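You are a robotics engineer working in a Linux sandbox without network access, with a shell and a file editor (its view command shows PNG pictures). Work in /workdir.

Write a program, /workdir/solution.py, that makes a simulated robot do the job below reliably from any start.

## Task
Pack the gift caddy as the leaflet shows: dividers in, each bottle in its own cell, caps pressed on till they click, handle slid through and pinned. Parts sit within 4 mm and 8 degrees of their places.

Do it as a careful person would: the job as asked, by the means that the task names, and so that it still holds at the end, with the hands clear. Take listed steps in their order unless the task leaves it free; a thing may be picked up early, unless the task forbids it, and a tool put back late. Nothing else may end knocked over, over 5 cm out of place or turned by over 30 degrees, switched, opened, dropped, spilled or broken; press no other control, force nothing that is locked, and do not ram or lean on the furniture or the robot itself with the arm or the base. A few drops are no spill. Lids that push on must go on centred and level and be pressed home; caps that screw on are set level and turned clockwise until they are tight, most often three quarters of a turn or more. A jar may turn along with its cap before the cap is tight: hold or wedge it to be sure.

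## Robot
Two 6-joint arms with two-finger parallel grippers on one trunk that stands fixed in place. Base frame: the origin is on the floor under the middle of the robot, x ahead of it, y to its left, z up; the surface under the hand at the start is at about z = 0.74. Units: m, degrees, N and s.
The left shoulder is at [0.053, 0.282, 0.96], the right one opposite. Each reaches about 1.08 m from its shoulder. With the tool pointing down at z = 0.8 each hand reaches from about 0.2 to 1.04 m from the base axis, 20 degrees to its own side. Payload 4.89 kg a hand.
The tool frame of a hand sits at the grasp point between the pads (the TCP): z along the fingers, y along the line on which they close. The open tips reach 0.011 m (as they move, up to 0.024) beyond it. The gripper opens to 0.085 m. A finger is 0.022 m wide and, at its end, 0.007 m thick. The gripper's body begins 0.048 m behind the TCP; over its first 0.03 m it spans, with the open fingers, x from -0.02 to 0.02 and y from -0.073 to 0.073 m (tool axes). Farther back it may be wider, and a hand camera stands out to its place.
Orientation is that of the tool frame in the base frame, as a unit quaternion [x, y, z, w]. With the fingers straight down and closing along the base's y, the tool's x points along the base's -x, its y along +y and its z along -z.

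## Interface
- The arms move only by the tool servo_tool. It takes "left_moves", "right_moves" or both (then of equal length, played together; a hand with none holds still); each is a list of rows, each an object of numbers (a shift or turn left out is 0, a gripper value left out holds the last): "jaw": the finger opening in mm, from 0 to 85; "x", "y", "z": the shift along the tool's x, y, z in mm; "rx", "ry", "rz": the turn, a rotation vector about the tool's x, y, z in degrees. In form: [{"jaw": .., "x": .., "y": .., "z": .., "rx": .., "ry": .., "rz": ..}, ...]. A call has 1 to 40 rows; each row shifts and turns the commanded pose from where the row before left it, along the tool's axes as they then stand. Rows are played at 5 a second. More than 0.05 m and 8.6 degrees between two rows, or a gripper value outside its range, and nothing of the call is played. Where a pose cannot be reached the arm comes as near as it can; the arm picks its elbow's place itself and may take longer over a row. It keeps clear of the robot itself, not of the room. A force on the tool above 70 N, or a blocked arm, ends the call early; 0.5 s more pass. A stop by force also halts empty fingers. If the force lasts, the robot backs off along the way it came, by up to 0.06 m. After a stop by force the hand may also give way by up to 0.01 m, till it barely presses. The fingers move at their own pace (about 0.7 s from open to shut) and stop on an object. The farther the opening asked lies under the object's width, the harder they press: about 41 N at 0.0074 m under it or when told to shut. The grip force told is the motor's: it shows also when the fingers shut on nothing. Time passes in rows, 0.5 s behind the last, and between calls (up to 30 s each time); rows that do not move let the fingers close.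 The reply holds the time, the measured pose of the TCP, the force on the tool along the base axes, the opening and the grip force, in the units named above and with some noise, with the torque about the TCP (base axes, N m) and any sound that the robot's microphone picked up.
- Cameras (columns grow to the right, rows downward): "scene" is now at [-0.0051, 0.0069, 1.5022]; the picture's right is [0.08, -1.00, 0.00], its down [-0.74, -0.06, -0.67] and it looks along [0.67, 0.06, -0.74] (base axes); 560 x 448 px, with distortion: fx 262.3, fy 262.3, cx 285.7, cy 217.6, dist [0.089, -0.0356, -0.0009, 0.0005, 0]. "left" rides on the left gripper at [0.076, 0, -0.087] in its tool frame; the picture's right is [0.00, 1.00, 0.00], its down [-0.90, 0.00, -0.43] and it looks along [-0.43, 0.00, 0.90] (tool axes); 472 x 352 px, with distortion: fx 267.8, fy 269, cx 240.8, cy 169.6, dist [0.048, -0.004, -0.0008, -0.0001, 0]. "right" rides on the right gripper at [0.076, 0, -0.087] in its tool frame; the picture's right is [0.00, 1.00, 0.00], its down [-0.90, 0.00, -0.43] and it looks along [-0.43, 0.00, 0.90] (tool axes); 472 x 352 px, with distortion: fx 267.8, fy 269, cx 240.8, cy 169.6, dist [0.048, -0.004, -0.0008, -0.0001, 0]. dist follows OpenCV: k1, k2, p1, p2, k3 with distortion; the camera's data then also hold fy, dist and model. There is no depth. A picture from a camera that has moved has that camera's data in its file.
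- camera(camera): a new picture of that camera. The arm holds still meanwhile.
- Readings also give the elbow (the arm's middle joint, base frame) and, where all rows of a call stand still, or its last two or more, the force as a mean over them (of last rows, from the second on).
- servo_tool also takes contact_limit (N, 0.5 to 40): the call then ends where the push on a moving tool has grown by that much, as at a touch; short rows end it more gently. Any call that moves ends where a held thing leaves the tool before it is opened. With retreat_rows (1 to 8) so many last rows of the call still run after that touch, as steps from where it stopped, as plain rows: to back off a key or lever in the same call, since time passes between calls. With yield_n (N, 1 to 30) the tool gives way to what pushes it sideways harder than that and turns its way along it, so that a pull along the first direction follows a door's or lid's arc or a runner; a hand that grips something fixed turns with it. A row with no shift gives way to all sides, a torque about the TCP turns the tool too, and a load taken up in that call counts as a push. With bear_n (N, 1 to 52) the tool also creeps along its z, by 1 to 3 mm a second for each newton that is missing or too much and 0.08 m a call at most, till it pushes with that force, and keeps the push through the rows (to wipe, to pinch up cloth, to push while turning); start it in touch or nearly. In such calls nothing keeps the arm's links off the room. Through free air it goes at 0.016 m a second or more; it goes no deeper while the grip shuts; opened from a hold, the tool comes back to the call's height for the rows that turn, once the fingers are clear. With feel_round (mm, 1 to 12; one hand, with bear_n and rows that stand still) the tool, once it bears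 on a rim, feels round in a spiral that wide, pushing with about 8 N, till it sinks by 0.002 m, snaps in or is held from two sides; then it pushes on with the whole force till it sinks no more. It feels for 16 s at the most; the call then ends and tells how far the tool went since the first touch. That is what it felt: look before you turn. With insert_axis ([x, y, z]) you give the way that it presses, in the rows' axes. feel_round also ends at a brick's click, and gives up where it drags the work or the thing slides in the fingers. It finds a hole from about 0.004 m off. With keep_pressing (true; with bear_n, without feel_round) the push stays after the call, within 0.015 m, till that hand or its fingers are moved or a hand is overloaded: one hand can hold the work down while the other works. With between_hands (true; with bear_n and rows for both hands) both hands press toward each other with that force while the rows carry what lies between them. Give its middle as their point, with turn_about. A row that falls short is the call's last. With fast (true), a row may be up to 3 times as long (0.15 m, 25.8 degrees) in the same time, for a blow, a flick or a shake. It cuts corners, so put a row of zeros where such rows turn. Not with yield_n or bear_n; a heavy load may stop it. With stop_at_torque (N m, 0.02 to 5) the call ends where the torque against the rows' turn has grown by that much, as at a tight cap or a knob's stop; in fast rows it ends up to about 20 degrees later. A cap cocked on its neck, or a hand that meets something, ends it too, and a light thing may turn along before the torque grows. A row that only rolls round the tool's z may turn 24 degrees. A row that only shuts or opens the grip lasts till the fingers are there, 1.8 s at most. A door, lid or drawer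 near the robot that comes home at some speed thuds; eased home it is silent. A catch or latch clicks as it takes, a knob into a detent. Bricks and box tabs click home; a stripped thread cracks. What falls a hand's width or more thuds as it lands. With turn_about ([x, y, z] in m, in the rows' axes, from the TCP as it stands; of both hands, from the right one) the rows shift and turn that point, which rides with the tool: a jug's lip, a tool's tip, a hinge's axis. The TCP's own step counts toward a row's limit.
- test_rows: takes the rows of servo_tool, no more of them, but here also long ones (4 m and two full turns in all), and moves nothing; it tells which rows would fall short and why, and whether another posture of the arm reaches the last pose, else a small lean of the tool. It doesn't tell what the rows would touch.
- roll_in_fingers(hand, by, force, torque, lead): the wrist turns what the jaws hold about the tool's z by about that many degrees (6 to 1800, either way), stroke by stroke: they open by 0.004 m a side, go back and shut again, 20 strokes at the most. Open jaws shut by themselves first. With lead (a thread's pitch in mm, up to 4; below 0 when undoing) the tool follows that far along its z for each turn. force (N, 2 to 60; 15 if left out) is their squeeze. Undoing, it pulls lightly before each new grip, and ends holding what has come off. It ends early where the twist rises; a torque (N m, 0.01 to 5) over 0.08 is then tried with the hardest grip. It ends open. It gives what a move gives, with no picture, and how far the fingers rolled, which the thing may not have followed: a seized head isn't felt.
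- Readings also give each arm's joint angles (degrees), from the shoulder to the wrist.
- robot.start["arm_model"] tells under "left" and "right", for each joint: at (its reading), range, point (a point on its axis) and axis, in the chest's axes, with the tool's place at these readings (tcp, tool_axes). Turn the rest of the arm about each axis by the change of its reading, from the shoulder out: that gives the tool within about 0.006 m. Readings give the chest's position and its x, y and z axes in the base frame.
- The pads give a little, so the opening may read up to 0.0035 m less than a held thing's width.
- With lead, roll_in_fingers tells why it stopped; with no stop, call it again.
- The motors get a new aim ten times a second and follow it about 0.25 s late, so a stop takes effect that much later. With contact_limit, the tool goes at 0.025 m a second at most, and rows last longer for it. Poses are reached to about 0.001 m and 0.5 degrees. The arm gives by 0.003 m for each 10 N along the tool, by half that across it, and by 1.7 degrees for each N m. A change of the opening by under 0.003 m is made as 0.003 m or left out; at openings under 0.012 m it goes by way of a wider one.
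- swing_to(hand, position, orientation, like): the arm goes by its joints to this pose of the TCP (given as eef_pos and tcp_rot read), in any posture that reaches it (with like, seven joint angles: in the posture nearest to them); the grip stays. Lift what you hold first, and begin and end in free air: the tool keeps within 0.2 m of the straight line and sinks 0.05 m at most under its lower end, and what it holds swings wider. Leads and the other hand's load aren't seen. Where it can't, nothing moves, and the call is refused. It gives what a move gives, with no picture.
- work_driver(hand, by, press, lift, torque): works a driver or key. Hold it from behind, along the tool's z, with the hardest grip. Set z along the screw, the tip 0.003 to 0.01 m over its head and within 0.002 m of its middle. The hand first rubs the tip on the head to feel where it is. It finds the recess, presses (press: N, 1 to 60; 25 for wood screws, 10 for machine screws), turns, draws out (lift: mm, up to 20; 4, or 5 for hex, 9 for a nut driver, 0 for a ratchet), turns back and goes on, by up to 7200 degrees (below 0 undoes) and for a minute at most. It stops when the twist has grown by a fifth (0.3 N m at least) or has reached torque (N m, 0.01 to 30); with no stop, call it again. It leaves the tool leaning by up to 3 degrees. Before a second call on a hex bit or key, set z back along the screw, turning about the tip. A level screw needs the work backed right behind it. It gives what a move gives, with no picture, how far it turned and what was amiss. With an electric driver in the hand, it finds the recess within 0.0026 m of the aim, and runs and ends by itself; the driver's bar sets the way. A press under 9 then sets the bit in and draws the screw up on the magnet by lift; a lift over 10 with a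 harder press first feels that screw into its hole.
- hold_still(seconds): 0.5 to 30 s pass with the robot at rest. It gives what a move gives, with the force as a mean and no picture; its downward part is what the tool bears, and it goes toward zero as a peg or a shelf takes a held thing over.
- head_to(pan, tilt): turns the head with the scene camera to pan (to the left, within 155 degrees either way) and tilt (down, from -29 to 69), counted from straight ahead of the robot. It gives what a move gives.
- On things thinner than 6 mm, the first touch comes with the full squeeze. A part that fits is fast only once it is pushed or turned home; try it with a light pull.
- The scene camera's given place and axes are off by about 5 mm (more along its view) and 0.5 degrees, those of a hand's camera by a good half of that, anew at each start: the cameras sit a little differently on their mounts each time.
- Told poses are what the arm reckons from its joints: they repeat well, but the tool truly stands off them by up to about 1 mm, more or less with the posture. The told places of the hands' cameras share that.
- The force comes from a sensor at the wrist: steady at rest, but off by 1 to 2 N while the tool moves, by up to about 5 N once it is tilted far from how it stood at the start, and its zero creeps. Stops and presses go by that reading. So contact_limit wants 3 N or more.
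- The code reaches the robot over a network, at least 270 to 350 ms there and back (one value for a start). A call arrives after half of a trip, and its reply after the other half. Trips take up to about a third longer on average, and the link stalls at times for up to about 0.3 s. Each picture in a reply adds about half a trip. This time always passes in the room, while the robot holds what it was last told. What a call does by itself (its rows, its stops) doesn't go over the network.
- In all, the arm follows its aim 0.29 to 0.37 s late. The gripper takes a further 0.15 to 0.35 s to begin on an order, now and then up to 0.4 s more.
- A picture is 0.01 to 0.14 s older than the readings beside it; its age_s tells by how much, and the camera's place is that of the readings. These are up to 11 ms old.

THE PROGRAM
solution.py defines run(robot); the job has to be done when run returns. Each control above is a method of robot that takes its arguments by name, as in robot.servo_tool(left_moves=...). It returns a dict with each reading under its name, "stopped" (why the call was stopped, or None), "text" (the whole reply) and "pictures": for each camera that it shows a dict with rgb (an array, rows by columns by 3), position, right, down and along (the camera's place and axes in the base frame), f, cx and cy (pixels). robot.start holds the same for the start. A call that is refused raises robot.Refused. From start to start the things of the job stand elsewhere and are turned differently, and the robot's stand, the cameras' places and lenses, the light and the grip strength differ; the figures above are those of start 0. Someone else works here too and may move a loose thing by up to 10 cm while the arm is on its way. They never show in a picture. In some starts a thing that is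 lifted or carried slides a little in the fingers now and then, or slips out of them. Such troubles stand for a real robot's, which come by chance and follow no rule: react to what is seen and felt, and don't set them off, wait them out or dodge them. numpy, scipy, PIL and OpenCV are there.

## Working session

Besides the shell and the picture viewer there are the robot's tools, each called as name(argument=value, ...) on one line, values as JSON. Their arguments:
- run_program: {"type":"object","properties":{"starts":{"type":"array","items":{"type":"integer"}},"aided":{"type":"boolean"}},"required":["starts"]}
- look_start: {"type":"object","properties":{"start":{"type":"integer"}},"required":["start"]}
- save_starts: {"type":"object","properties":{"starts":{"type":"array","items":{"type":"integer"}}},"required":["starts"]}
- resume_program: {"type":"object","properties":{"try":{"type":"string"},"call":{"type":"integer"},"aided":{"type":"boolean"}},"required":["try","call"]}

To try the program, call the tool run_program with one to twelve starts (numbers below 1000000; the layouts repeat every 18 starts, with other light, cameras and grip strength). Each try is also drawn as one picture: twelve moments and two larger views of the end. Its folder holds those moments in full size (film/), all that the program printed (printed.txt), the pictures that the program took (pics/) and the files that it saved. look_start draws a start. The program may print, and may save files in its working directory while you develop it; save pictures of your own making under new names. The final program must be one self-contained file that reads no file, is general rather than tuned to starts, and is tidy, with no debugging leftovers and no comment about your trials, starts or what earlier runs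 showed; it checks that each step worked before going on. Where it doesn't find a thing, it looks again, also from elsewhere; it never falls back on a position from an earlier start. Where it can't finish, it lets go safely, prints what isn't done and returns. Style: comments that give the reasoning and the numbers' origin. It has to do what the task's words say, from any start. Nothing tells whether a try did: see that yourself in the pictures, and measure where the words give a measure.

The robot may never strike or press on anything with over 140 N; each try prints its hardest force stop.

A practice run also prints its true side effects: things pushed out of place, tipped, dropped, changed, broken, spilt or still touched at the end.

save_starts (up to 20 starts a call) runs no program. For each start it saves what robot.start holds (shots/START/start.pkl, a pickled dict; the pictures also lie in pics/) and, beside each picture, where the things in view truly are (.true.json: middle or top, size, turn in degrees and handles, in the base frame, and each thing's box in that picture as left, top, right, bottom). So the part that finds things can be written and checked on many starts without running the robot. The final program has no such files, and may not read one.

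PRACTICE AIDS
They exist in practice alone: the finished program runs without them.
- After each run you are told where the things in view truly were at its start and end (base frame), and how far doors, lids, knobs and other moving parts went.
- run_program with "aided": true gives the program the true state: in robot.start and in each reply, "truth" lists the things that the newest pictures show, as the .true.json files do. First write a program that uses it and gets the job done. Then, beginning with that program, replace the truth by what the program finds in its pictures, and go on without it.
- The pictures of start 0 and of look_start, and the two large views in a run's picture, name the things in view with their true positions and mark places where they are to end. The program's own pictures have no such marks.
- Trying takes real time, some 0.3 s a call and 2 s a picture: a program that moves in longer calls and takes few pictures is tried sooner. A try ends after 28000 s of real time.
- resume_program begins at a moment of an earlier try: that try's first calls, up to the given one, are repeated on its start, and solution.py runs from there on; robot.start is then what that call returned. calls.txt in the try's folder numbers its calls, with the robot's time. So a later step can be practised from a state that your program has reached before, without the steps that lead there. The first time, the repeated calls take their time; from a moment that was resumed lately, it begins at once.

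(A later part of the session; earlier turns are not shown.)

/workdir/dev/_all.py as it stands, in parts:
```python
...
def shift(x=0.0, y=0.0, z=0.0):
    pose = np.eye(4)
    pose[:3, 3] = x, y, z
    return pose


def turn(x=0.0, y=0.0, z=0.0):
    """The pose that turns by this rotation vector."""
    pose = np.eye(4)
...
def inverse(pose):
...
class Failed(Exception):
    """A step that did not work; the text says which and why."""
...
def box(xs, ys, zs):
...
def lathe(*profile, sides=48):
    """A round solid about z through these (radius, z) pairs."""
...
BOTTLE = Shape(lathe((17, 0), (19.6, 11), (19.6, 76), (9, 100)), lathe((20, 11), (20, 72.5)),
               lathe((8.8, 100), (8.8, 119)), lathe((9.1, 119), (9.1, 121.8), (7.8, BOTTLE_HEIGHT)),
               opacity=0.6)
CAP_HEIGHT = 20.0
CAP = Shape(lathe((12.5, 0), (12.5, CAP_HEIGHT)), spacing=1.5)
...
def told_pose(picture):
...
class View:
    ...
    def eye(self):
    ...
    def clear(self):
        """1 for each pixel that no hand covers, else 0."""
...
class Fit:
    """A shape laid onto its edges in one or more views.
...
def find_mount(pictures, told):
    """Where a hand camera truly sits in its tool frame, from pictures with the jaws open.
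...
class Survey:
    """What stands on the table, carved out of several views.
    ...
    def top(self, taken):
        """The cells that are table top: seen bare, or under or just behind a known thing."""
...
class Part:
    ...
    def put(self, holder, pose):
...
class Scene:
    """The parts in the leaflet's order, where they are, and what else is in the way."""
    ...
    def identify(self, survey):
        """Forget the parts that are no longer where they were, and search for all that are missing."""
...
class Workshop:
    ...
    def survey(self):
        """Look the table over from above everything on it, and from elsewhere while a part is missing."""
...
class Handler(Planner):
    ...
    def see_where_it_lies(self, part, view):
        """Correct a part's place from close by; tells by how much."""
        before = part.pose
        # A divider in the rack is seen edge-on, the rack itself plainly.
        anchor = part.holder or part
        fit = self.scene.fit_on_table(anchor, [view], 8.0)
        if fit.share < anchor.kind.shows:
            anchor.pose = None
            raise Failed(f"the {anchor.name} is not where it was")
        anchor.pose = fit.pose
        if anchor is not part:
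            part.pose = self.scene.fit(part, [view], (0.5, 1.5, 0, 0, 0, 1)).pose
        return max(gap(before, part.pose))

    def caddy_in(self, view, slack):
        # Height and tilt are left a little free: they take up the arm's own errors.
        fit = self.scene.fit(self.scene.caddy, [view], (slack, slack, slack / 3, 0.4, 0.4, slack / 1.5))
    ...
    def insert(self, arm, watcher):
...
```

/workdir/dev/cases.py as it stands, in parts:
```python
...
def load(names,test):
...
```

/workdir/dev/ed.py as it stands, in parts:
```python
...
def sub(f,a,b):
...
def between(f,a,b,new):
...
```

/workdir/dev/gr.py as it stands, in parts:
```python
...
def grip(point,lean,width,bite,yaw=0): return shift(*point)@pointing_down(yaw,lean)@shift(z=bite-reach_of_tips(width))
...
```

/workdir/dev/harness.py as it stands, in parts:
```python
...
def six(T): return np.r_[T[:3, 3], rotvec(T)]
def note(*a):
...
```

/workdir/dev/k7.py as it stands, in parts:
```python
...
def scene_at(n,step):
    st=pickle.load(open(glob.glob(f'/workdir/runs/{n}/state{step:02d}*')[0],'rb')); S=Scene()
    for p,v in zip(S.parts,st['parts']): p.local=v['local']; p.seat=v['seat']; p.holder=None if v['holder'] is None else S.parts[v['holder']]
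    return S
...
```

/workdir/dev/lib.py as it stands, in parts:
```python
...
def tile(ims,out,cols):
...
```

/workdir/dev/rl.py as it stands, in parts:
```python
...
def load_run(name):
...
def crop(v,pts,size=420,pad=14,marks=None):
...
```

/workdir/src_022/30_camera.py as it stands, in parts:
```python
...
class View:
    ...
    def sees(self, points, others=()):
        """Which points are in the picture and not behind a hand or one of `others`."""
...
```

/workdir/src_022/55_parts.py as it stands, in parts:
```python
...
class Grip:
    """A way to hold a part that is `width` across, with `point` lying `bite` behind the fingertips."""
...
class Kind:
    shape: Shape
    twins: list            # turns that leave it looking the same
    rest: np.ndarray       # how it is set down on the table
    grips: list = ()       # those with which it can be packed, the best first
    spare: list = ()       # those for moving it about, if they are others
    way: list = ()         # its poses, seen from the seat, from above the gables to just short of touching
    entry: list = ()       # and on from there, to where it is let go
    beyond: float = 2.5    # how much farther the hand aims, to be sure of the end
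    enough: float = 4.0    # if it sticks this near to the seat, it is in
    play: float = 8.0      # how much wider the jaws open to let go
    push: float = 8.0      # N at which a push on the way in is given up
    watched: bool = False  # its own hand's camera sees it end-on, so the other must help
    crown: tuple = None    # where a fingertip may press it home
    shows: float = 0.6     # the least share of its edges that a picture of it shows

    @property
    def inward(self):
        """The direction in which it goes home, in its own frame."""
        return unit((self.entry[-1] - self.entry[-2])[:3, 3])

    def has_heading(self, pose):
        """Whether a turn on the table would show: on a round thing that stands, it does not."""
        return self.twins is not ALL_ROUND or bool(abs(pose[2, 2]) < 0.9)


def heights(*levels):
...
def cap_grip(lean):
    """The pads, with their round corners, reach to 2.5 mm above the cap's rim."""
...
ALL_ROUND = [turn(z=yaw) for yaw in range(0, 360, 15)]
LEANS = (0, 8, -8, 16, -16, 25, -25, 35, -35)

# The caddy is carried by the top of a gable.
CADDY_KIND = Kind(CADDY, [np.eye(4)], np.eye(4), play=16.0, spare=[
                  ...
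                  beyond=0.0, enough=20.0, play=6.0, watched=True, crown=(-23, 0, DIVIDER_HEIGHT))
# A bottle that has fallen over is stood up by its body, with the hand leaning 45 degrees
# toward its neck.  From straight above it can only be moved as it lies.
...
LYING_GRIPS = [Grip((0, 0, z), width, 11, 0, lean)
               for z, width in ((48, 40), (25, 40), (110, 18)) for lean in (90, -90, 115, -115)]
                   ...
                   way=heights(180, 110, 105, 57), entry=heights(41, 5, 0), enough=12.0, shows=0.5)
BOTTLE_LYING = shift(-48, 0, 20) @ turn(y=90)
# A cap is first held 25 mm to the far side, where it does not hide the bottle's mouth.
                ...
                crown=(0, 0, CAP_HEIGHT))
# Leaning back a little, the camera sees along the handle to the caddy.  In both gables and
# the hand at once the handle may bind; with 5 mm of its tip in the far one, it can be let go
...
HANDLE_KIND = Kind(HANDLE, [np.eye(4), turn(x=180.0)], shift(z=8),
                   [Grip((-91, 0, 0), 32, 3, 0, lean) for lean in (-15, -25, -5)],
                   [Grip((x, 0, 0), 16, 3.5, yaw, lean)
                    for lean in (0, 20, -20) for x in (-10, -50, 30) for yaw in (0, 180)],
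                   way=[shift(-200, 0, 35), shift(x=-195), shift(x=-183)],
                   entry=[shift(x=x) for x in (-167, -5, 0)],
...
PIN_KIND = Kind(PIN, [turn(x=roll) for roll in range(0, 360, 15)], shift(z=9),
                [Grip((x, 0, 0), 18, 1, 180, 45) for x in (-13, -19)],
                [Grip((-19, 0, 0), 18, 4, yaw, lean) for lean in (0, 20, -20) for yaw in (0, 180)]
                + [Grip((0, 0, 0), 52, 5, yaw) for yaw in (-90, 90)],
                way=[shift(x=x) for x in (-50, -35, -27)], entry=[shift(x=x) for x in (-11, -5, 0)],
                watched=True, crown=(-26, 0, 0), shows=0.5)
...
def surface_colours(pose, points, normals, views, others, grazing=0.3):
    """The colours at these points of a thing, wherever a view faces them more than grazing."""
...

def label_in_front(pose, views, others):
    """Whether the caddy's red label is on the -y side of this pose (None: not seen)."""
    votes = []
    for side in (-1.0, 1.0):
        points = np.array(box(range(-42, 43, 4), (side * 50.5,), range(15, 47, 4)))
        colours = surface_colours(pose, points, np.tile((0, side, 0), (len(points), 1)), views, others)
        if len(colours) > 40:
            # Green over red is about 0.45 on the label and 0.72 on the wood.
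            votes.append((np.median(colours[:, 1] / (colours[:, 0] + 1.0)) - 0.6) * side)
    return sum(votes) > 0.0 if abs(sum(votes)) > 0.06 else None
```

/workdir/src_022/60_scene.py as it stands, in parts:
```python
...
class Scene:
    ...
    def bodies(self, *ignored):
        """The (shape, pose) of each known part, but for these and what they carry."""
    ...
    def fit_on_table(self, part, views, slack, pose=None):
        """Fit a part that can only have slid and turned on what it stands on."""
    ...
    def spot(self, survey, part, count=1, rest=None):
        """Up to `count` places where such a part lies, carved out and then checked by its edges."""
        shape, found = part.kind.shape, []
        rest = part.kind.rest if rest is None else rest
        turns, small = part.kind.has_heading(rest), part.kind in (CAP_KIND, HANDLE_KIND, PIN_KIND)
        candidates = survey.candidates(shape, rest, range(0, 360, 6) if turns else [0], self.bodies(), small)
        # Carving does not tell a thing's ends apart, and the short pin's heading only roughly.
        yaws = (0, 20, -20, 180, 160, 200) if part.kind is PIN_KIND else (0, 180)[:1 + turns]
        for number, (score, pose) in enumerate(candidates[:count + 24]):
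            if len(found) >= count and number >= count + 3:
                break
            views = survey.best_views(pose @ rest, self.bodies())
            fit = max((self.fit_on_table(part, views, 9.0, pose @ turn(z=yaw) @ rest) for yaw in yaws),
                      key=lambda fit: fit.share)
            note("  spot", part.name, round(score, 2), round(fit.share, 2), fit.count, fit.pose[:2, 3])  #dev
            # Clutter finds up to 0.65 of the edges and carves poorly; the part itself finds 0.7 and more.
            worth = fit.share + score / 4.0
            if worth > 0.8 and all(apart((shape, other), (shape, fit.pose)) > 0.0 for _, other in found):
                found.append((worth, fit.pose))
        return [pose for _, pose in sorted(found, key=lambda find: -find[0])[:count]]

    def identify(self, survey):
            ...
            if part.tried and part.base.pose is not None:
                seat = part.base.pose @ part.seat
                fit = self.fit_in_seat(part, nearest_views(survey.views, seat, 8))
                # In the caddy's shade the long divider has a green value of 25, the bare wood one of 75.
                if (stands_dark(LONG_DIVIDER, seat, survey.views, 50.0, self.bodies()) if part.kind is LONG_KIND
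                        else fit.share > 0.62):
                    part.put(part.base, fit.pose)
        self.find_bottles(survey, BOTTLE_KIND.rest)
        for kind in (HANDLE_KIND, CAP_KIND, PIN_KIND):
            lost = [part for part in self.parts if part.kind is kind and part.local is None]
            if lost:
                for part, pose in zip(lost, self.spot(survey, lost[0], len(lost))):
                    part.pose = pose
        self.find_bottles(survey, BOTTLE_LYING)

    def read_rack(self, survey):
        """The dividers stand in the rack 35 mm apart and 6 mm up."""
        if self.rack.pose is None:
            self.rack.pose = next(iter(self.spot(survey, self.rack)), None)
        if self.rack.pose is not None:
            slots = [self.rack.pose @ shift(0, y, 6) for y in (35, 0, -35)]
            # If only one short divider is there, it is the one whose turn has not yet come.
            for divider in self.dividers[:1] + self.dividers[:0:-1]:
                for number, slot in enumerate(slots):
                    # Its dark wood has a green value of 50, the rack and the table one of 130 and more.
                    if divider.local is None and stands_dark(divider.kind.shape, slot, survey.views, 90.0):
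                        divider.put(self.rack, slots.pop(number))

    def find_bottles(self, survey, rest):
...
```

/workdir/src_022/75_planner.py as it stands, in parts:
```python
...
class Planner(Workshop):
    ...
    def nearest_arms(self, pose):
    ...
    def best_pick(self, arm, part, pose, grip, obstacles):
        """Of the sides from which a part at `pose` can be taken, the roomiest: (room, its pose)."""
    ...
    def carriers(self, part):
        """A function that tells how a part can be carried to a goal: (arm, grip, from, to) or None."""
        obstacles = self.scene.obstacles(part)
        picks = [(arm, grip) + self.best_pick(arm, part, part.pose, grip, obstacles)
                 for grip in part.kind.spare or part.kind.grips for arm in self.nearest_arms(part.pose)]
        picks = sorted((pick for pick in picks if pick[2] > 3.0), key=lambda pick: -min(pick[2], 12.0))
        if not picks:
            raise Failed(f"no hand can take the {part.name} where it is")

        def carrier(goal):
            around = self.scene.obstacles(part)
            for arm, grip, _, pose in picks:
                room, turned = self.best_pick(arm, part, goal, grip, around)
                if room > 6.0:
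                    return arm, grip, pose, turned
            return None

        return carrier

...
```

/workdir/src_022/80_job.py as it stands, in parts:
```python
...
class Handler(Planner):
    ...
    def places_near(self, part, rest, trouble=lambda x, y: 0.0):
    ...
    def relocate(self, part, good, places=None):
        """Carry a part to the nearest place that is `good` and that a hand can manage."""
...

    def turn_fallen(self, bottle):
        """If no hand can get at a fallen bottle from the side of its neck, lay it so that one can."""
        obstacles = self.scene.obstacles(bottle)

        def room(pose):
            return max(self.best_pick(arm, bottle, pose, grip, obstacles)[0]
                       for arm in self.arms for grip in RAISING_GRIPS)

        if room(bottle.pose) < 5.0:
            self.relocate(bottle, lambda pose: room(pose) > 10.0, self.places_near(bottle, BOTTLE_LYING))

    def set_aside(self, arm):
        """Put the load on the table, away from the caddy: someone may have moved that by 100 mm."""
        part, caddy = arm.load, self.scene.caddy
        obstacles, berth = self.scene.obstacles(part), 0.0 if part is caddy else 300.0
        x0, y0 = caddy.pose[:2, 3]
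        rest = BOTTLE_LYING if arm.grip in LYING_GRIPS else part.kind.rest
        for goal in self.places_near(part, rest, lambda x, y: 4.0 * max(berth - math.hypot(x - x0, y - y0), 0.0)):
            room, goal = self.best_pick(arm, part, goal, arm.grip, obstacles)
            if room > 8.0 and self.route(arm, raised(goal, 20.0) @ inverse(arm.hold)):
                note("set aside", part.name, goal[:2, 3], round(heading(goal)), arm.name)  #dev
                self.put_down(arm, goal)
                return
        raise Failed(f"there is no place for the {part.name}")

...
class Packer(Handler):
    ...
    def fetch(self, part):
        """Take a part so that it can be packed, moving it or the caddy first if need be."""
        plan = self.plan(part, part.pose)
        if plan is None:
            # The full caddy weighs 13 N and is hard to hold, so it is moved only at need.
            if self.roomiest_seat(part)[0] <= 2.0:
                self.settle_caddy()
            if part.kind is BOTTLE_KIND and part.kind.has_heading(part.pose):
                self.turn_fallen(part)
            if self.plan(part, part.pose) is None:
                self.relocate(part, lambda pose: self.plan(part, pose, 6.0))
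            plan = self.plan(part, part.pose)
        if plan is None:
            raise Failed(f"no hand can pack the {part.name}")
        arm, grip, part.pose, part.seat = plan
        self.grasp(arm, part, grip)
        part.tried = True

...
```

View /workdir/pics/a.png

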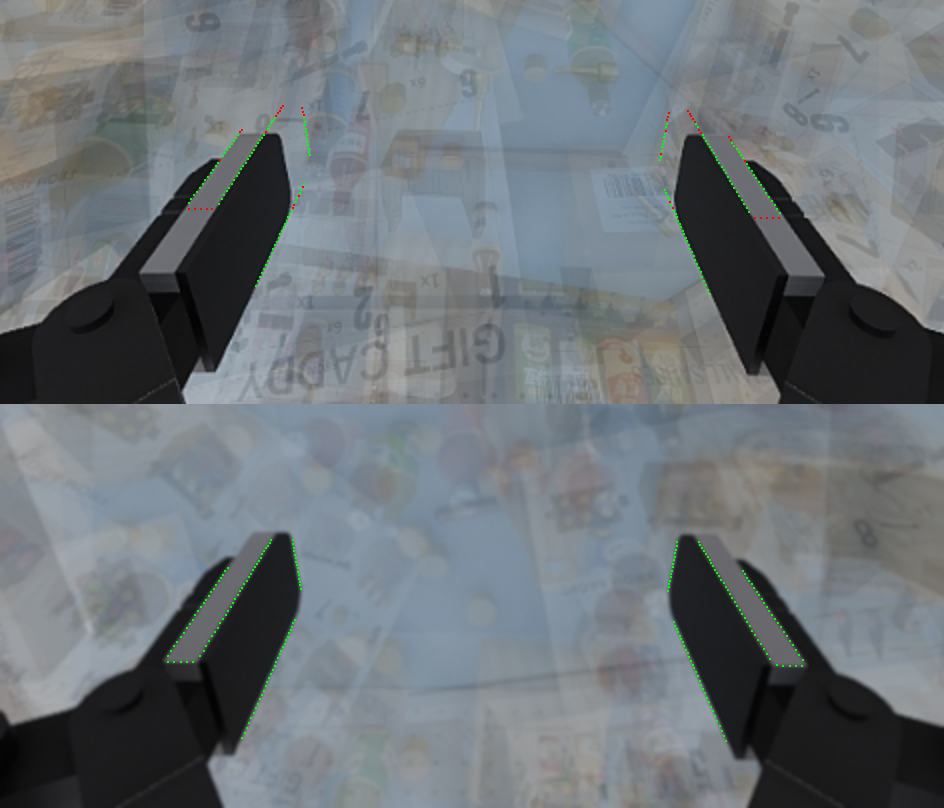

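```bash
cd /workdir && python3 - <<'EOF'
import sys; sys.path.insert(0,'dev')
from ed import *
between('30_camera.py','    rough = Fit(marks','''        raise Failed("a hand camera''','''    # The long edges fit anywhere along the fingers, so the search begins at several places there.
    # A wide search may settle a few pixels beside the edges; a narrow one sets that right.
    fits = [Fit(marks, shift(z=z), [view], (11, 11, 5, 1, 1, 1)) for z in range(-15, 16, 5)]
    fit = max((Fit(marks, rough.pose, [view], (3, 3, 3, 1, 1, 1)) for rough in fits), key=lambda fit: fit.share)
    if fit.share < 0.8:
''')
EOF
tail -14 src/30_camera.py; cd dev; cat > h10.py <<'EOF'
from h5 import *
import _all,gc
F=_all.Fit; got=[]
class G(F):
    def __init__(s,*x,**k): F.__init__(s,*x,**k); got.append(s)
_all.Fit=G
for d in sorted(glob.glob('/workdir/runs/01[589]_start*')+glob.glob('/workdir/runs/022_start*')):
    log=pickle.load(open(d+'/log.pkl','rb')); s=os.path.basename(d); st=log[0][2]
    for h in ('left','right'):
        pics=[st['pictures'][h]]+[r['pictures'][h] for nm,kw,r in log[1:22] if nm=='camera' and kw['camera']==h]
        T=shift(*np.multiply(st[h+'_eef_pos'],1000)); T[:3,:3]=Rotation.from_quat(st[h+'_tcp_rot']).as_matrix()
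        t=time.time(); m=_all.find_mount(pics,inverse(T)@told_pose(pics[0])); sh=[f.share for f in got[-7:]]; f=got[-7:][int(np.argmax(sh))]
        s+=f' | {max(sh):.2f} x{sum(q>0.98 for q in sh)} {np.round(six(f.pose)[:3]).astype(int).tolist()}'
    print(s,f'{time.time()-t:.1f}s',flush=True); del log; got.clear(); gc.collect()
EOF
python3 h10.py
```

```text
            edges += [(point, unit(b - a), (0.6, 0, -0.8), (-0.6, 0, 0.8))
                      for point in np.linspace(a, b, int(np.linalg.norm(b - a)) + 2)]
    marks = Shape()
    marks.edges = np.array(edges)
    view = View(dict(pictures[0], rgb=np.mean([picture["rgb"] for picture in pictures], axis=0)), told)
    view.table = np.zeros(view.rgb.shape[:2], np.float32)
    # The long edges fit anywhere along the fingers, so the search begins at several places there.
    # A wide search may settle a few pixels beside the edges; a narrow one sets that right.
    fits = [Fit(marks, shift(z=z), [view], (11, 11, 5, 1, 1, 1)) for z in range(-15, 16, 5)]
    fit = max((Fit(marks, rough.pose, [view], (3, 3, 3, 1, 1, 1)) for rough in fits), key=lambda fit: fit.share)
    if fit.share < 0.8:
        raise Failed("a hand camera does not see its own fingers")
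    return inverse(fit.pose) @ told

015_start18 | 1.00 x4 [1, 0, -6] | 1.00 x6 [2, 2, 2] 1.1s
015_start19 | 1.00 x4 [2, 2, -1] | 1.00 x3 [-3, 1, 2] 1.1s
015_start21 | 1.00 x4 [0, 2, -1] | 1.00 x5 [-3, -1, 0] 1.1s
015_start25 | 1.00 x5 [2, -4, -6] | 1.00 x4 [-4, 0, 2] 1.0s
015_start28 | 1.00 x5 [4, -1, 0] | 1.00 x5 [1, -2, 2] 1.1s
015_start29 | 1.00 x4 [1, -1, 3] | 1.00 x4 [0, 2, 1] 1.0s
015_start30 | 1.00 x3 [0, -3, -7] | 1.00 x5 [-1, -1, 5] 1.1s
015_start31 | 1.00 x4 [6, 0, -5] | 1.00 x4 [1, 0, 1] 1.0s
015_start33 | 1.00 x3 [4, 0, 0] | 1.00 x5 [1, 0, -2] 1.1s
015_start34 | 1.00 x4 [0, 1, 1] | 1.00 x5 [1, -1, -1] 1.1s
015_start35 | 1.00 x3 [0, 0, 1] | 1.00 x4 [0, -1, 1] 1.1s
015_start41 | 1.00 x5 [3, -1, 1] | 1.00 x4 [-4, 3, 6] 1.1s
018_start19 | 1.00 x4 [2, 2, -1] | 1.00 x3 [-3, 1, 2] 1.0s
018_start34 | 1.00 x4 [0, 1, 1] | 1.00 x6 [1, -1, -1] 1.0s
018_start35 | 1.00 x3 [0, 0, 1] | 1.00 x4 [0, -1, 1] 1.1s
018_start36 | 1.00 x4 [-1, 3, 3] | 1.00 x4 [2, 0, 1] 1.0s
018_start38 | 1.00 x3 [-1, -6, -2] | 1.00 x3 [4, -1, -3] 1.1s
018_start39 | 1.00 x3 [2, -1, -5] | 1.00 x6 [0, 0, -3] 1.0s
018_start40 | 1.00 x3 [1, 2, 4] | 1.00 x3 [1, -3, -1] 1.0s
018_start42 | 1.00 x5 [0, 1, 0] | 1.00 x5 [1, 0, -3] 1.0s
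018_start44 | 1.00 x3 [-1, -1, -1] | 1.00 x4 [-4, -2, 5] 1.0s
018_start45 | 1.00 x4 [1, -1, 0] | 1.00 x5 [0, 0, -2] 1.1s
018_start48 | 1.00 x4 [0, -4, -2] | 1.00 x5 [0, 0, 2] 1.1s
018_start49 | 1.00 x4 [2, -2, 1] | 1.00 x4 [-1, 0, 2] 1.1s
019_start50 | 1.00 x4 [-1, -2, 3] | 1.00 x5 [1, 2, -2] 1.0s
019_start51 | 1.00 x4 [-2, 0, 3] | 1.00 x4 [-1, -1, 2] 1.1s
019_start53 | 1.00 x5 [2, 4, -2] | 1.00 x5 [4, -3, -1] 1.0s
019_start55 | 1.00 x4 [2, -1, 1] | 1.00 x3 [-3, 2, 0] 1.1s
019_start57 | 1.00 x5 [1, 1, 2] | 1.00 x5 [0, 4, -1] 1.1s
019_start58 | 1.00 x3 [2, -3, -3] | 1.00 x4 [-2, 0, 5] 1.0s
019_start59 | 1.00 x5 [-1, 0, -2] | 1.00 x4 [2, -1, 0] 1.1s
019_start61 | 1.00 x4 [2, 1, 1] | 1.00 x3 [0, 2, 0] 1.1s
019_start64 | 1.00 x4 [0, 1, 3] | 1.00 x4 [-5, 0, -1] 1.1s
019_start65 | 1.00 x3 [-2, -1, 2] | 1.00 x4 [-4, -3, 8] 1.1s
019_start66 | 1.00 x4 [1, -3, -5] | 1.00 x4 [-2, 2, 1] 1.1s
019_start67 | 1.00 x4 [-1, -1, -6] | 1.00 x5 [4, 1, 5] 1.1s
022_start68 | 1.00 x4 [1, -1, -2] | 1.00 x5 [0, 2, -2] 1.0s
022_start69 | 1.00 x2 [1, 0, -5] | 1.00 x4 [-1, 1, 1] 1.0s
022_start70 | 1.00 x4 [-2, -4, 3] | 1.00 x4 [2, 0, 2] 1.0s
022_start71 | 1.00 x4 [2, -1, -4] | 1.00 x4 [-2, 0, 1] 1.0s
022_start72 | 1.00 x4 [1, -4, -7] | 1.00 x5 [2, 3, -1] 1.1s
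022_start73 | 1.00 x4 [2, 2, 1] | 1.00 x5 [-1, 1, 0] 1.1s
022_start74 | 1.00 x4 [1, -1, 3] | 1.00 x4 [2, 1, -6] 1.1s
022_start75 | 1.00 x4 [1, 2, -4] | 1.00 x4 [3, 1, -2] 1.0s
022_start76 | 1.00 x3 [1, 1, -3] | 1.00 x2 [-1, 5, 1] 1.0s
022_start77 | 1.00 x5 [0, 1, -1] | 1.00 x5 [1, -4, -2] 1.0s
022_start78 | 1.00 x4 [3, 0, 1] | 1.00 x4 [-4, -1, 1] 1.0s
022_start79 | 1.00 x4 [1, 2, -3] | 1.00 x4 [1, 1, 3] 1.0s
```

```bash
cd /workdir && sed -i 's/for z in range(-15, 16, 5)\]/for z in range(-15, 16, 3)]/' src/30_camera.py; grep -v "travel" runs/022_start74/log.txt | awk '/=== step 12/{f=1} f{print}' | cut -c1-150 | head -42 | grep -v "fit[0-9]* cap 0.[0-5]"; cd dev; cat > h11.py <<'EOF'
from rl import *
log,views,st=load_run(sys.argv[1]); c=np.array(list(map(float,sys.argv[2:5]))); a,b=int(sys.argv[5]),int(sys.argv[6]); ims=[]
for k,v in views.items():
    if a<=k<=b and v.sees(c[None])[0] and np.linalg.norm(v.eye-c)<620:
        im=crop(v,c+np.array(box((-16,16),(-16,16),(-12,14))),200,2); ImageDraw.Draw(im).text((2,2),f'{k} {(v.eye-c).round().astype(int).tolist()}',fill=(255,255,0)); ims.append(im)
W=Image.new('RGB',(1000,200*(-(-len(ims)//5))))
for i,im in enumerate(ims): W.paste(im,(200*(i%5),200*(i//5)))
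W.save('/workdir/pics/a.png')
EOF
grep -n "TROUBLE" ../runs/022_start74/log.txt | head -3
```

```text
[188 451s] === step 12
[188 451s] plan cap 7.0 right
[191 467s]     fit173 cap 0.96/154 moved [-0.5  0.6  0.   0.   0.   0. ] spread [0.1 0.1 0.  0.  0.  0. ]
[194 474s]   grasp [ 0.2  0.3 -0.4 -0.3  0.  -0.1] w 24.8 [-0.8 -0.1  0.4]
[196 479s]    said ['heard: thud']
[196 479s]    stop right stopped in row 9 (right hand): the held thing left the tool; the commanded  [-0.3 -0.5 -0.4]
[196 479s] TROUBLE the cap slipped out of the fingers
[222 511s]     fit174 caddy 0.84/1801 moved [ 0.6 -1.  -0.   0.   0.   0.1] spread [0.1 0.1 0.  0.  0.  0.1]
[222 511s]     fit175 rack 0.94/719 moved [ 0.1  0.1  0.   0.   0.  -0.1] spread [0.1 0.1 0.  0.  0.  0.1]
[222 511s]     fit176 cap 0.96/743 moved [ 0.1 -0.2  0.   0.   0.   0. ] spread [0.1 0.1 0.  0.  0.  0. ]
[222 511s]     fit177 cap 0.94/626 moved [ 0.2 -0.2  0.   0.   0.   0. ] spread [0.1 0.1 0.  0.  0.  0. ]
[222 511s]     fit178 cap 0.93/623 moved [0.2 0.  0.  0.  0.  0. ] spread [0.1 0.1 0.  0.  0.  0. ]
[222 511s]     fit179 cap 0.92/735 moved [-0.2 -0.2  0.   0.   0.   0. ] spread [0.1 0.1 0.  0.  0.  0. ]
[222 511s]     fit180 cap 0.87/685 moved [ 0.2 -0.   0.   0.   0.   0. ] spread [0.1 0.1 0.  0.  0.  0. ]
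[222 511s]     fit181 handle 0.89/1347 moved [-0.2  0.4  0.   0.   0.   0. ] spread [0.1 0.1 0.  0.  0.  0.1]
[222 511s]     fit182 pin 0.83/968 moved [0.1 0.2 0.  0.  0.  0.9] spread [0.1 0.1 0.  0.  0.  0.3]
[222 511s]     fit185 cap 0.64/486 moved [ 1.7 -1.2  0.   0.   0.   0. ] spread [0.1 0.1 0.  0.  0.  0. ]
[222 511s]   spot cap 0.93 0.64 486 [ 562.7 -103.2]
[222 511s]   spot cap 0.52 0.31 261 [1052.4  225.4]
[222 511s]   spot cap 0.48 0.14 88 [ 376.3 -147. ]
[222 511s]   spot cap 0.48 0.3 194 [400.1 261.9]
[222 511s] survey: missing []
[222 511s] plan cap 7.0 right
[224 528s] TROUBLE the cap is not where it was
[250 562s]     fit190 caddy 0.86/1827 moved [ 0.1  0.4 -0.  -0.  -0.  -0. ] spread [0.1 0.1 0.  0.  0.  0.1]
[250 562s]     fit191 rack 0.93/723 moved [-0.2 -0.   0.   0.   0.  -0. ] spread [0.1 0.1 0.  0.  0.  0.1]
[250 562s]     fit192 cap 0.95/739 moved [-0.   0.2  0.   0.   0.   0. ] spread [0.1 0.1 0.  0.  0.  0. ]
[250 562s]     fit193 cap 0.97/642 moved [-0.1  0.1  0.   0.   0.   0. ] spread [0.1 0.1 0.  0.  0.  0. ]
[250 562s]     fit194 cap 0.93/621 moved [-0.1 -0.1  0.   0.   0.   0. ] spread [0.1 0.1 0.  0.  0.  0. ]
[250 562s]     fit195 cap 0.92/736 moved [0.1 0.1 0.  0.  0.  0. ] spread [0.1 0.1 0.  0.  0.  0. ]
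[250 562s]     fit196 cap 0.88/691 moved [0. 0. 0. 0. 0. 0.] spread [0.1 0.1 0.  0.  0.  0. ]
[250 562s]     fit197 handle 0.92/1385 moved [-0.2 -0.2  0.   0.   0.  -0. ] spread [0.1 0.1 0.  0.  0.  0.1]
[250 562s]     fit198 pin 0.82/924 moved [-0.   0.3  0.   0.   0.   0.2] spread [0.1 0.1 0.  0.  0.  0.3]
[250 562s]     fit201 cap 0.66/498 moved [ 1.5 -1.1  0.   0.   0.   0. ] spread [0.1 0.1 0.  0.  0.  0. ]
341:[196 479s] TROUBLE the cap slipped out of the fingers
368:[224 528s] TROUBLE the cap is not where it was
395:[252 578s] TROUBLE the cap is not where it was
```

```bash
cd /workdir/dev; python3 h11.py 022_start74 563 -103 752.5 197 226 && echo ok
```

```text
ok
```

View /workdir/pics/a.png

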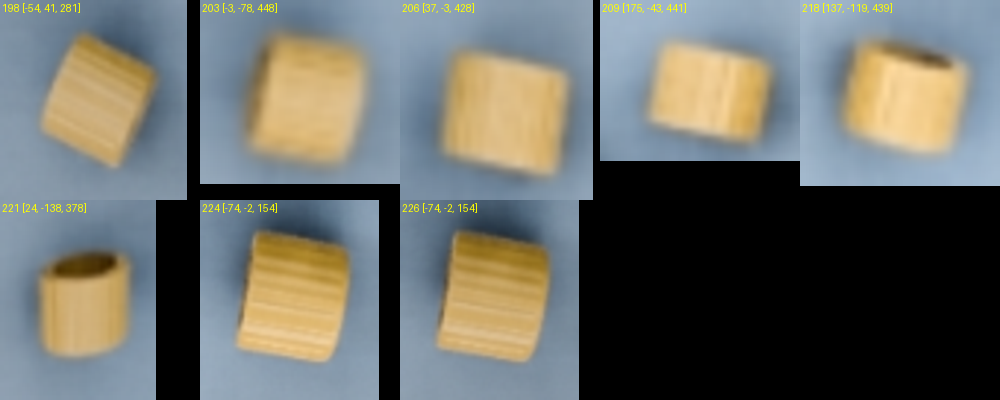

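```bash
cd /workdir && python3 - <<'EOF'
import sys; sys.path.insert(0,'dev')
from ed import *
sub('55_parts.py','''    way: list = ()  ''','''    lying: np.ndarray = None  # how it lies when it has fallen on its side
    raising: list = ()     # the grips with which it can then be stood up
    way: list = ()  ''')
between('55_parts.py','# A bottle that has fallen over','# Leaning back a little','''# A bottle or a cap that has fallen on its side is stood up with the hand leaning 45 degrees
# toward its top.  From straight above it can only be moved as it lies.
NECK_GRIPS = [Grip((0, 0, 114), 18, 11, 0, lean) for lean in LEANS]
BOTTLE_KIND = Kind(BOTTLE, ALL_ROUND, np.eye(4), NECK_GRIPS,
                   NECK_GRIPS + [Grip((0, 0, z), width, 11, 0, lean)
                                 for z, width in ((48, 40), (25, 40), (110, 18)) for lean in ACROSS],
                   shift(-48, 0, 20) @ turn(y=90), [Grip((0, 0, 58), 40, 12, 0, lean) for lean in (45, -45)],
                   way=heights(180, 110, 105, 57), entry=heights(41, 5, 0), enough=12.0, shows=0.5)
# A cap that has fallen on its head is first laid on its side, with the hand leaning the other way.
# To go on, it is first held 25 mm to the far side, where it does not hide the bottle's mouth.
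# It comes to rest 3 mm short of its click; caught on the mouth, it would be 15 mm short.
CAP_GRIPS = [cap_grip(lean) for lean in LEANS]
CAP_KIND = Kind(CAP, ALL_ROUND, np.eye(4), CAP_GRIPS,
                CAP_GRIPS + [Grip((0, 0, 10), 25, 7, 0, lean) for lean in ACROSS]
                + [Grip((0, 0, 7), 25, 6, 0, lean) for lean in (135, -135)],
                shift(-10, 0, 12.5) @ turn(y=90), [Grip((0, 0, 13), 25, 6, 0, lean) for lean in (45, -45)],
                way=[shift(25, 0, 64)] + heights(62, 24), entry=heights(12, 5, 0), enough=8.0, play=6.0,
                crown=(0, 0, CAP_HEIGHT))
''')
sub('55_parts.py','''LEANS = (0, 8, -8, 16, -16, 25, -25, 35, -35)
''','''LEANS = (0, 8, -8, 16, -16, 25, -25, 35, -35)
ACROSS = (90, -90, 115, -115)
''')
sub('55_parts.py','''def label_in_front(''','''def hollow_at_foot(pose, views, others):
    """Whether a cap's dark hollow is at the foot of this pose and not at its top (None: not seen)."""
    votes = 0
    for end, side in ((0.0, -1), (CAP_HEIGHT, 1)):
        points = np.array(lathe((2, end), (5, end), sides=8))
        colours = surface_colours(pose, points, np.tile((0, 0, side), (len(points), 1)), views, others, 0.25)
        note("   cap end", side, len(colours), np.percentile(colours[:, 1], (10, 50, 90)) if len(colours) else "")  #dev
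        votes += side * np.sign(colours[:, 1] - 100.0).sum()
    return votes > 0 if abs(votes) > 8 else None


def label_in_front(''')
sub('60_scene.py','''        # Carving does not tell a thing's ends apart, and the short pin's heading only roughly.
        yaws = (0, 20, -20, 180, 160, 200) if part.kind is PIN_KIND else (0, 180)[:1 + turns]
''','''        # Carving does not tell a thing's ends apart, the short pin's heading only roughly,
        # and not whether a cap stands or lies.
        yaws = (0, 20, -20, 180, 160, 200) if part.kind is PIN_KIND else (0, 180)[:1 + turns]
        guesses = [turn(z=yaw) @ rest for yaw in yaws]
        if part.kind is CAP_KIND:
            guesses += [turn(z=yaw) @ CAP_KIND.lying for yaw in range(0, 180, 20)]
''')
sub('60_scene.py','''            fit = max((self.fit_on_table(part, views, 9.0, pose @ turn(z=yaw) @ rest) for yaw in yaws),
                      key=lambda fit: fit.share)
''','''            fit = max((self.fit_on_table(part, views, 9.0, pose @ guess) for guess in guesses),
                      key=lambda fit: fit.share)
''')
between('60_scene.py','''        for kind in (HANDLE_KIND, CAP_KIND, PIN_KIND):''','''    def read_rack''','''        self.find(survey, self.handle)
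        self.find_caps(survey)
        self.find(survey, self.pin)
        self.find_bottles(survey, BOTTLE_KIND.lying)

    def find(self, survey, part):
        if part.local is None:
            part.pose = next(iter(self.spot(survey, part)), None)

    def find_caps(self, survey):
        lost = [cap for cap in self.caps if cap.local is None]
        for pose in self.spot(survey, lost[0], len(lost)) if lost else ():
            hollow = hollow_at_foot(pose, survey.views, self.bodies())
            if hollow is not None:
                lost.pop(0).pose = pose if hollow else pose @ shift(z=CAP_HEIGHT) @ turn(y=180.0)

''')
sub('60_scene.py','''        if self.rack.pose is None:
            self.rack.pose = next(iter(self.spot(survey, self.rack)), None)
''','''        self.find(survey, self.rack)
''')
sub('75_planner.py','''                 for grip in part.kind.spare or part.kind.grips for arm in self.nearest_arms(part.pose)]''',
'''                 for grip in (*part.kind.raising, *part.kind.spare) for arm in self.nearest_arms(part.pose)]''')
between('80_job.py','    def turn_fallen','    def set_aside','''    def lay_ready(self, part):
        """Unless a fallen part lies so that a hand can stand it up, lay it so."""
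        obstacles = self.scene.obstacles(part)

        def room(pose):
            return max(self.best_pick(arm, part, pose, grip, obstacles)[0]
                       for arm in self.arms for grip in part.kind.raising)

        if room(part.pose) < 5.0:
            self.relocate(part, lambda pose: room(pose) > 10.0, self.places_near(part, part.kind.lying))

''')
sub('80_job.py','''            if part.kind is BOTTLE_KIND and part.kind.has_heading(part.pose):
                self.turn_fallen(part)
''','''            if part.kind.raising and part.pose[2, 2] < 0.9:
                self.lay_ready(part)
''')
sub('80_job.py','''        rest = BOTTLE_LYING if arm.grip in LYING_GRIPS else part.kind.rest
''','''        # A fallen part that is held from the side cannot be stood up in that grip.
        rest = part.kind.lying if part.kind.raising and arm.grip.pose[2, 2] > -0.5 else part.kind.rest
''')
sub('55_parts.py','''    spare: list = ()       # those for moving it about, if they are others''','''    spare: list = ()       # those for moving it about''')
EOF
sed -i 's/BOTTLE_LYING/BOTTLE_KIND.lying/g' dev/m2.py; grep -n "spare\|BOTTLE_LYING" src/*.py; cat dev/lib.py | head -20
```

```text
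src/55_parts.py:21:    spare: list = ()       # those for moving it about
src/55_parts.py:65:CADDY_KIND = Kind(CADDY, [np.eye(4)], np.eye(4), play=16.0, spare=[
src/55_parts.py:75:# The long divider has only 1 mm to spare between the gables; turned by 20 degrees, it has 4.
src/75_planner.py:92:    def serves(self, station, moved, spare=10.0):
src/75_planner.py:95:        # Both arms bring bottles, so both must reach all cells with some range to spare.
src/75_planner.py:98:            if arm.kinematics.margin(arm.kinematics.posture(over)) < spare:
src/75_planner.py:104:                # The room between the gables is the same everywhere; all else needs some to spare.
src/75_planner.py:107:                    if not part.done and self.best_seat(self.arms[0], part, part.kind.grips[0], obstacles)[0] < spare:
src/75_planner.py:115:                 for grip in (*part.kind.raising, *part.kind.spare) for arm in self.nearest_arms(part.pose)]
import glob,pickle,sys,time
src=''.join(open(f).read() for f in sorted(glob.glob('/workdir/src/*.py')))
open('/workdir/dev/_all.py','w').write(src)
sys.path.insert(0,'/workdir/dev')
from _all import *
from PIL import Image, ImageDraw
np.set_printoptions(suppress=True,linewidth=200,precision=2)
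def tcp_of(r,h):
    T=shift(*np.multiply(r[h+'_eef_pos'],1000)); T[:3,:3]=Rotation.from_quat(r[h+'_tcp_rot']).as_matrix(); return T
def six(T): return np.r_[T[:3,3],rotvec(T)]
def tile(ims,out,cols):
    ims=[Image.fromarray(i) if isinstance(i,np.ndarray) else i for i in ims]
    rows=[ims[i:i+cols] for i in range(0,len(ims),cols)]
    W=Image.new('RGB',(max(sum(i.width+3 for i in r) for r in rows),sum(max(i.height for i in r)+3 for r in rows)))
    y=0
    for r in rows:
        x=0
        for i in r: W.paste(i,(x,y)); x+=i.width+3
        y+=max(i.height for i in r)+3
    W.save(out)
```

```bash
cd /workdir/dev; cat > h12.py <<'EOF'
"""h12.py RUN STEP FIRSTCALL lostIndex : identify on a later survey"""
from rl import *
import _all
n,step,first=sys.argv[1],int(sys.argv[2]),int(sys.argv[3]); log,views,st=load_run(n)
st=pickle.load(open(glob.glob(f'/workdir/runs/{n}/state{step:02d}*')[0],'rb')); S=Scene()
for p,v in zip(S.parts,st['parts']): vars(p).update(v); p.holder=None if v['holder'] is None else S.parts[v['holder']]
lost=[S.parts[int(i)] for i in sys.argv[4:]]
for p in lost: p.put(None,None)
_all.note=lambda *a:print(*a)
S.identify(Survey([views[k] for k in sorted(views) if k>=first][:14]))
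for p in lost: print(p.name,p.pose is not None and (p.pose[:3,3].round(1),p.pose[:3,2].round(2)))
EOF
python3 h12.py 022_start74 12 201 11; python3 idt.py 019_start51 022_start74 022_start70; grep -h "cap" /tmp/idt_019_start51.txt /tmp/idt_022_start74.txt /tmp/idt_022_start70.txt | grep -v " 0 $" | cut -c1-100
```

```text
  spot cap 0.93 0.91 680 [ 560.46 -113.45]
  spot cap 0.52 0.5 379 [1054.33  214.81]
  spot cap 0.48 0.24 124 [ 363.64 -157.26]
  spot cap 0.48 0.32 214 [412.72 264.36]
   cap end -1 16 [42.3  47.91 52.86]
   cap end 1 16 [69.33 72.37 76.16]
cap False
019_start51 missing [] maxdiff [999] 33s
022_start74 missing [] maxdiff [0.3] 35s
022_start70 missing [] maxdiff [0.3] 35s
  spot cap 1.0 0.92 665 [ 748.92 -182.3 ]
  spot cap 0.98 0.95 771 [ 633.67 -322.33]
  spot cap 0.96 0.92 762 [468.41 128.33]
  spot cap 0.95 0.96 777 [783.58   6.65]
  spot cap 0.94 0.9 704 [ 467.34 -232.46]
  spot cap 0.94 0.95 691 [565.58 -21.58]
  spot cap 0.71 0.59 361 [642.53 317.85]
  spot cap 0.58 0.0 0 [ 480. -348.]
  spot cap 0.55 0.67 560 [932.44  85.01]
   cap end 1 80 [148.28 154.91 166.21]
   cap end 1 128 [148.92 156.97 167.43]
   cap end 1 112 [137.58 141.47 144.79]
   cap end 1 128 [145.81 152.07 161.67]
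   cap end 1 80 [148.51 150.95 155.29]
   cap end 1 80 [137.45 148.34 160.9 ]
  spot cap 1.0 0.91 600 [ 702.55 -194.01]
  spot cap 0.99 0.91 617 [ 604.68 -186.11]
  spot cap 0.99 0.9 708 [ 513.22 -126.99]
  spot cap 0.98 0.96 581 [ 541.33 -203.28]
  spot cap 0.98 0.93 723 [ 715.49 -280.44]
  spot cap 0.98 0.93 741 [709.47 -39.11]
  spot cap 0.68 0.45 355 [671.26  62.01]
  spot cap 0.58 0.0 0 [456.   0.]
  spot cap 0.52 0.23 119 [ 360.08 -155.77]
   cap end 1 64 [156.97 166.44 179.6 ]
   cap end 1 96 [145.32 153.06 174.22]
   cap end 1 135 [145.22 154.17 177.26]
   cap end 1 96 [149.01 155.53 178.57]
   cap end 1 72 [158.32 160.7  177.54]
   cap end 1 80 [150.98 166.99 178.83]
  spot cap 0.98 0.93 749 [736.81 -25.89]
  spot cap 0.97 0.89 693 [ 780.27 -237.24]
  spot cap 0.97 0.91 699 [ 619.85 -214.17]
  spot cap 0.94 0.95 719 [ 960.64 -108.87]
  spot cap 0.85 0.97 794 [ 987.78 -221.23]
  spot cap 0.85 0.95 698 [ 872.97 -350.19]
  spot cap 0.72 0.55 386 [727.96 242.52]
  spot cap 0.4 0.34 223 [539.44  86.24]
  spot cap 0.38 0.4 263 [540.6  -91.39]
   cap end 1 112 [157.85 169.34 181.54]
   cap end 1 80 [161.83 172.54 187.38]
   cap end 1 120 [151.97 156.65 167.46]
   cap end 1 103 [149.34 167.1  175.31]
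   cap end 1 95 [158.49 163.43 172.93]
   cap end 1 112 [147.78 161.28 164.55]
```

```bash
cd /workdir/dev; sed -i 's/<620/<(float(sys.argv[7]) if len(sys.argv)>7 else 620)/' h11.py; python3 h11.py 022_start74 563 -103 752.5 200 227 900 && echo ok
```

```text
ok
```

View /workdir/pics/a.png

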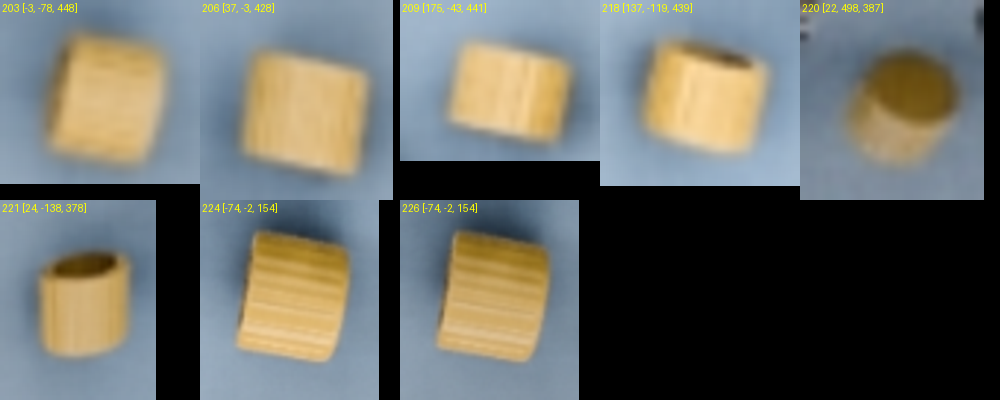

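```bash
cd /workdir && python3 - <<'EOF'
import sys; sys.path.insert(0,'dev')
from ed import *
between('55_parts.py','def hollow_at_foot','def label_in_front','''def wrong_way_round(pose, view):
    """Whether a close picture shows a cap's hollow at the top of this pose, or none at its foot."""
    for end, side in ((0.0, -1), (CAP_HEIGHT, 1)):
        inner, rim = (surface_colours(pose, np.array(lathe((radius, end))), np.tile((0, 0, side), (48, 1)), [view], ())
                      for radius in (7.0, 10.8))
        if min(len(inner), len(rim)) > 30:
            note("   cap end", side, np.median(inner[:, 1]), np.median(rim[:, 1]))  #dev
            return (np.median(inner[:, 1]) < 0.8 * np.median(rim[:, 1])) == (side > 0)
    return False


''')
between('60_scene.py','''        self.find(survey, self.handle)''','''    def read_rack''','''        for parts in ([self.handle], self.caps, [self.pin]):
            self.find(survey, parts)
        self.find_bottles(survey, BOTTLE_KIND.lying)

    def find(self, survey, parts):
        """Search for those of these like parts that are lost."""
        lost = [part for part in parts if part.local is None]
        if lost:
            for part, pose in zip(lost, self.spot(survey, lost[0], len(lost))):
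                part.pose = pose

''')
sub('60_scene.py','self.find(survey, self.rack)','self.find(survey, [self.rack])')
sub('55_parts.py','''[Grip((0, 0, 13), 25, 6, 0, lean) for lean in (45, -45)]''','''[Grip((0, 0, 13), 25, 6, 0, 45)]''')
sub('55_parts.py','''# A cap that has fallen on its head is first laid on its side, with the hand leaning the other way.
''','''# A cap is stood up with the camera facing its top, to see that this is not its hollow.  One that
# has fallen on its head is first laid on its side, with the hand leaning toward its foot.
''')
sub('80_job.py','''        if anchor is not part:
            part.pose = self.scene.fit(part, [view], (0.5, 1.5, 0, 0, 0, 1)).pose
''','''        if anchor is not part:
            part.pose = self.scene.fit(part, [view], (0.5, 1.5, 0, 0, 0, 1)).pose
        if part.kind is CAP_KIND and wrong_way_round(part.pose, view):
            part.pose = part.pose @ shift(z=CAP_HEIGHT) @ turn(y=180.0)
            raise Failed("a cap lies the other way round")
''')
EOF
cd dev; cat > h13.py <<'EOF'
from rl import *
import _all,re,gc
R=[]; _all.note=lambda *a:R.append(a[2]/a[3])
for d in sorted(glob.glob('/workdir/runs/019_start*')+glob.glob('/workdir/runs/022_start*')):
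    n=os.path.basename(d)
    if n=='022_start69': continue
    log,views,st=load_run(n); S=Scene(); R.clear()
    caps=[v['local'] for v in st['parts'][11:17] if v['local'] is not None]
    for k,v in views.items():
        if abs(v.tool[2,3]-820)<25 and 38<(log[k-1][2].get(v.hand+'_grip_width',0)*1000)<44:
            c=min(caps,key=lambda c:np.linalg.norm((c-v.tool)[:2,3]))
            if np.linalg.norm((c-v.tool)[:2,3])<20:
                f=S.fit_on_table(S.caps[0],[v],8.0,c)
                if f.share>0.6: _all.wrong_way_round(f.pose,v)
    print(n,np.round(R,2),flush=True); del log,views; gc.collect()
EOF
python3 h13.py
```

```text
019_start50 [1.   1.   1.   0.99 1.   0.99]
019_start51 []
019_start53 [0.99 1.   1.01 0.99 1.01 0.99]
019_start55 [0.97 0.99 0.99 1.   0.99 1.03]
019_start57 [0.99 1.   1.02 1.01 0.99 1.  ]
019_start58 [1.   1.   0.99 0.99 1.01 1.  ]
019_start59 [1.   1.02 1.   1.01 1.   1.  ]
019_start61 [0.99 0.99 1.   0.99 0.99 0.98]
019_start64 [0.99 1.   1.   0.99 1.   0.99]
019_start65 []
019_start66 [1.02 0.99 1.   1.01 1.   0.99]
019_start67 [0.99 1.   1.   1.01 1.  ]
022_start68 [1.01 1.   1.01 0.99 0.99 0.97]
022_start70 [0.99 1.01 0.99 1.   1.   0.99]
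022_start71 [0.98 1.   1.01 1.   1.   0.99]
022_start72 [0.99 0.99 0.98 0.98 1.   1.  ]
022_start73 [1.   0.99 0.98 1.01 1.01 0.99]
022_start74 [1.]
022_start75 [0.98 1.   1.   0.99 0.98 1.  ]
022_start76 [0.98 0.99 0.99 0.99 1.   0.99]
022_start77 [1.02 1.   1.   1.   1.   0.99]
022_start78 [0.99 1.   1.   1.01 1.01 0.99]
022_start79 [0.99 0.99 0.99 1.03 1.02 1.01]
```

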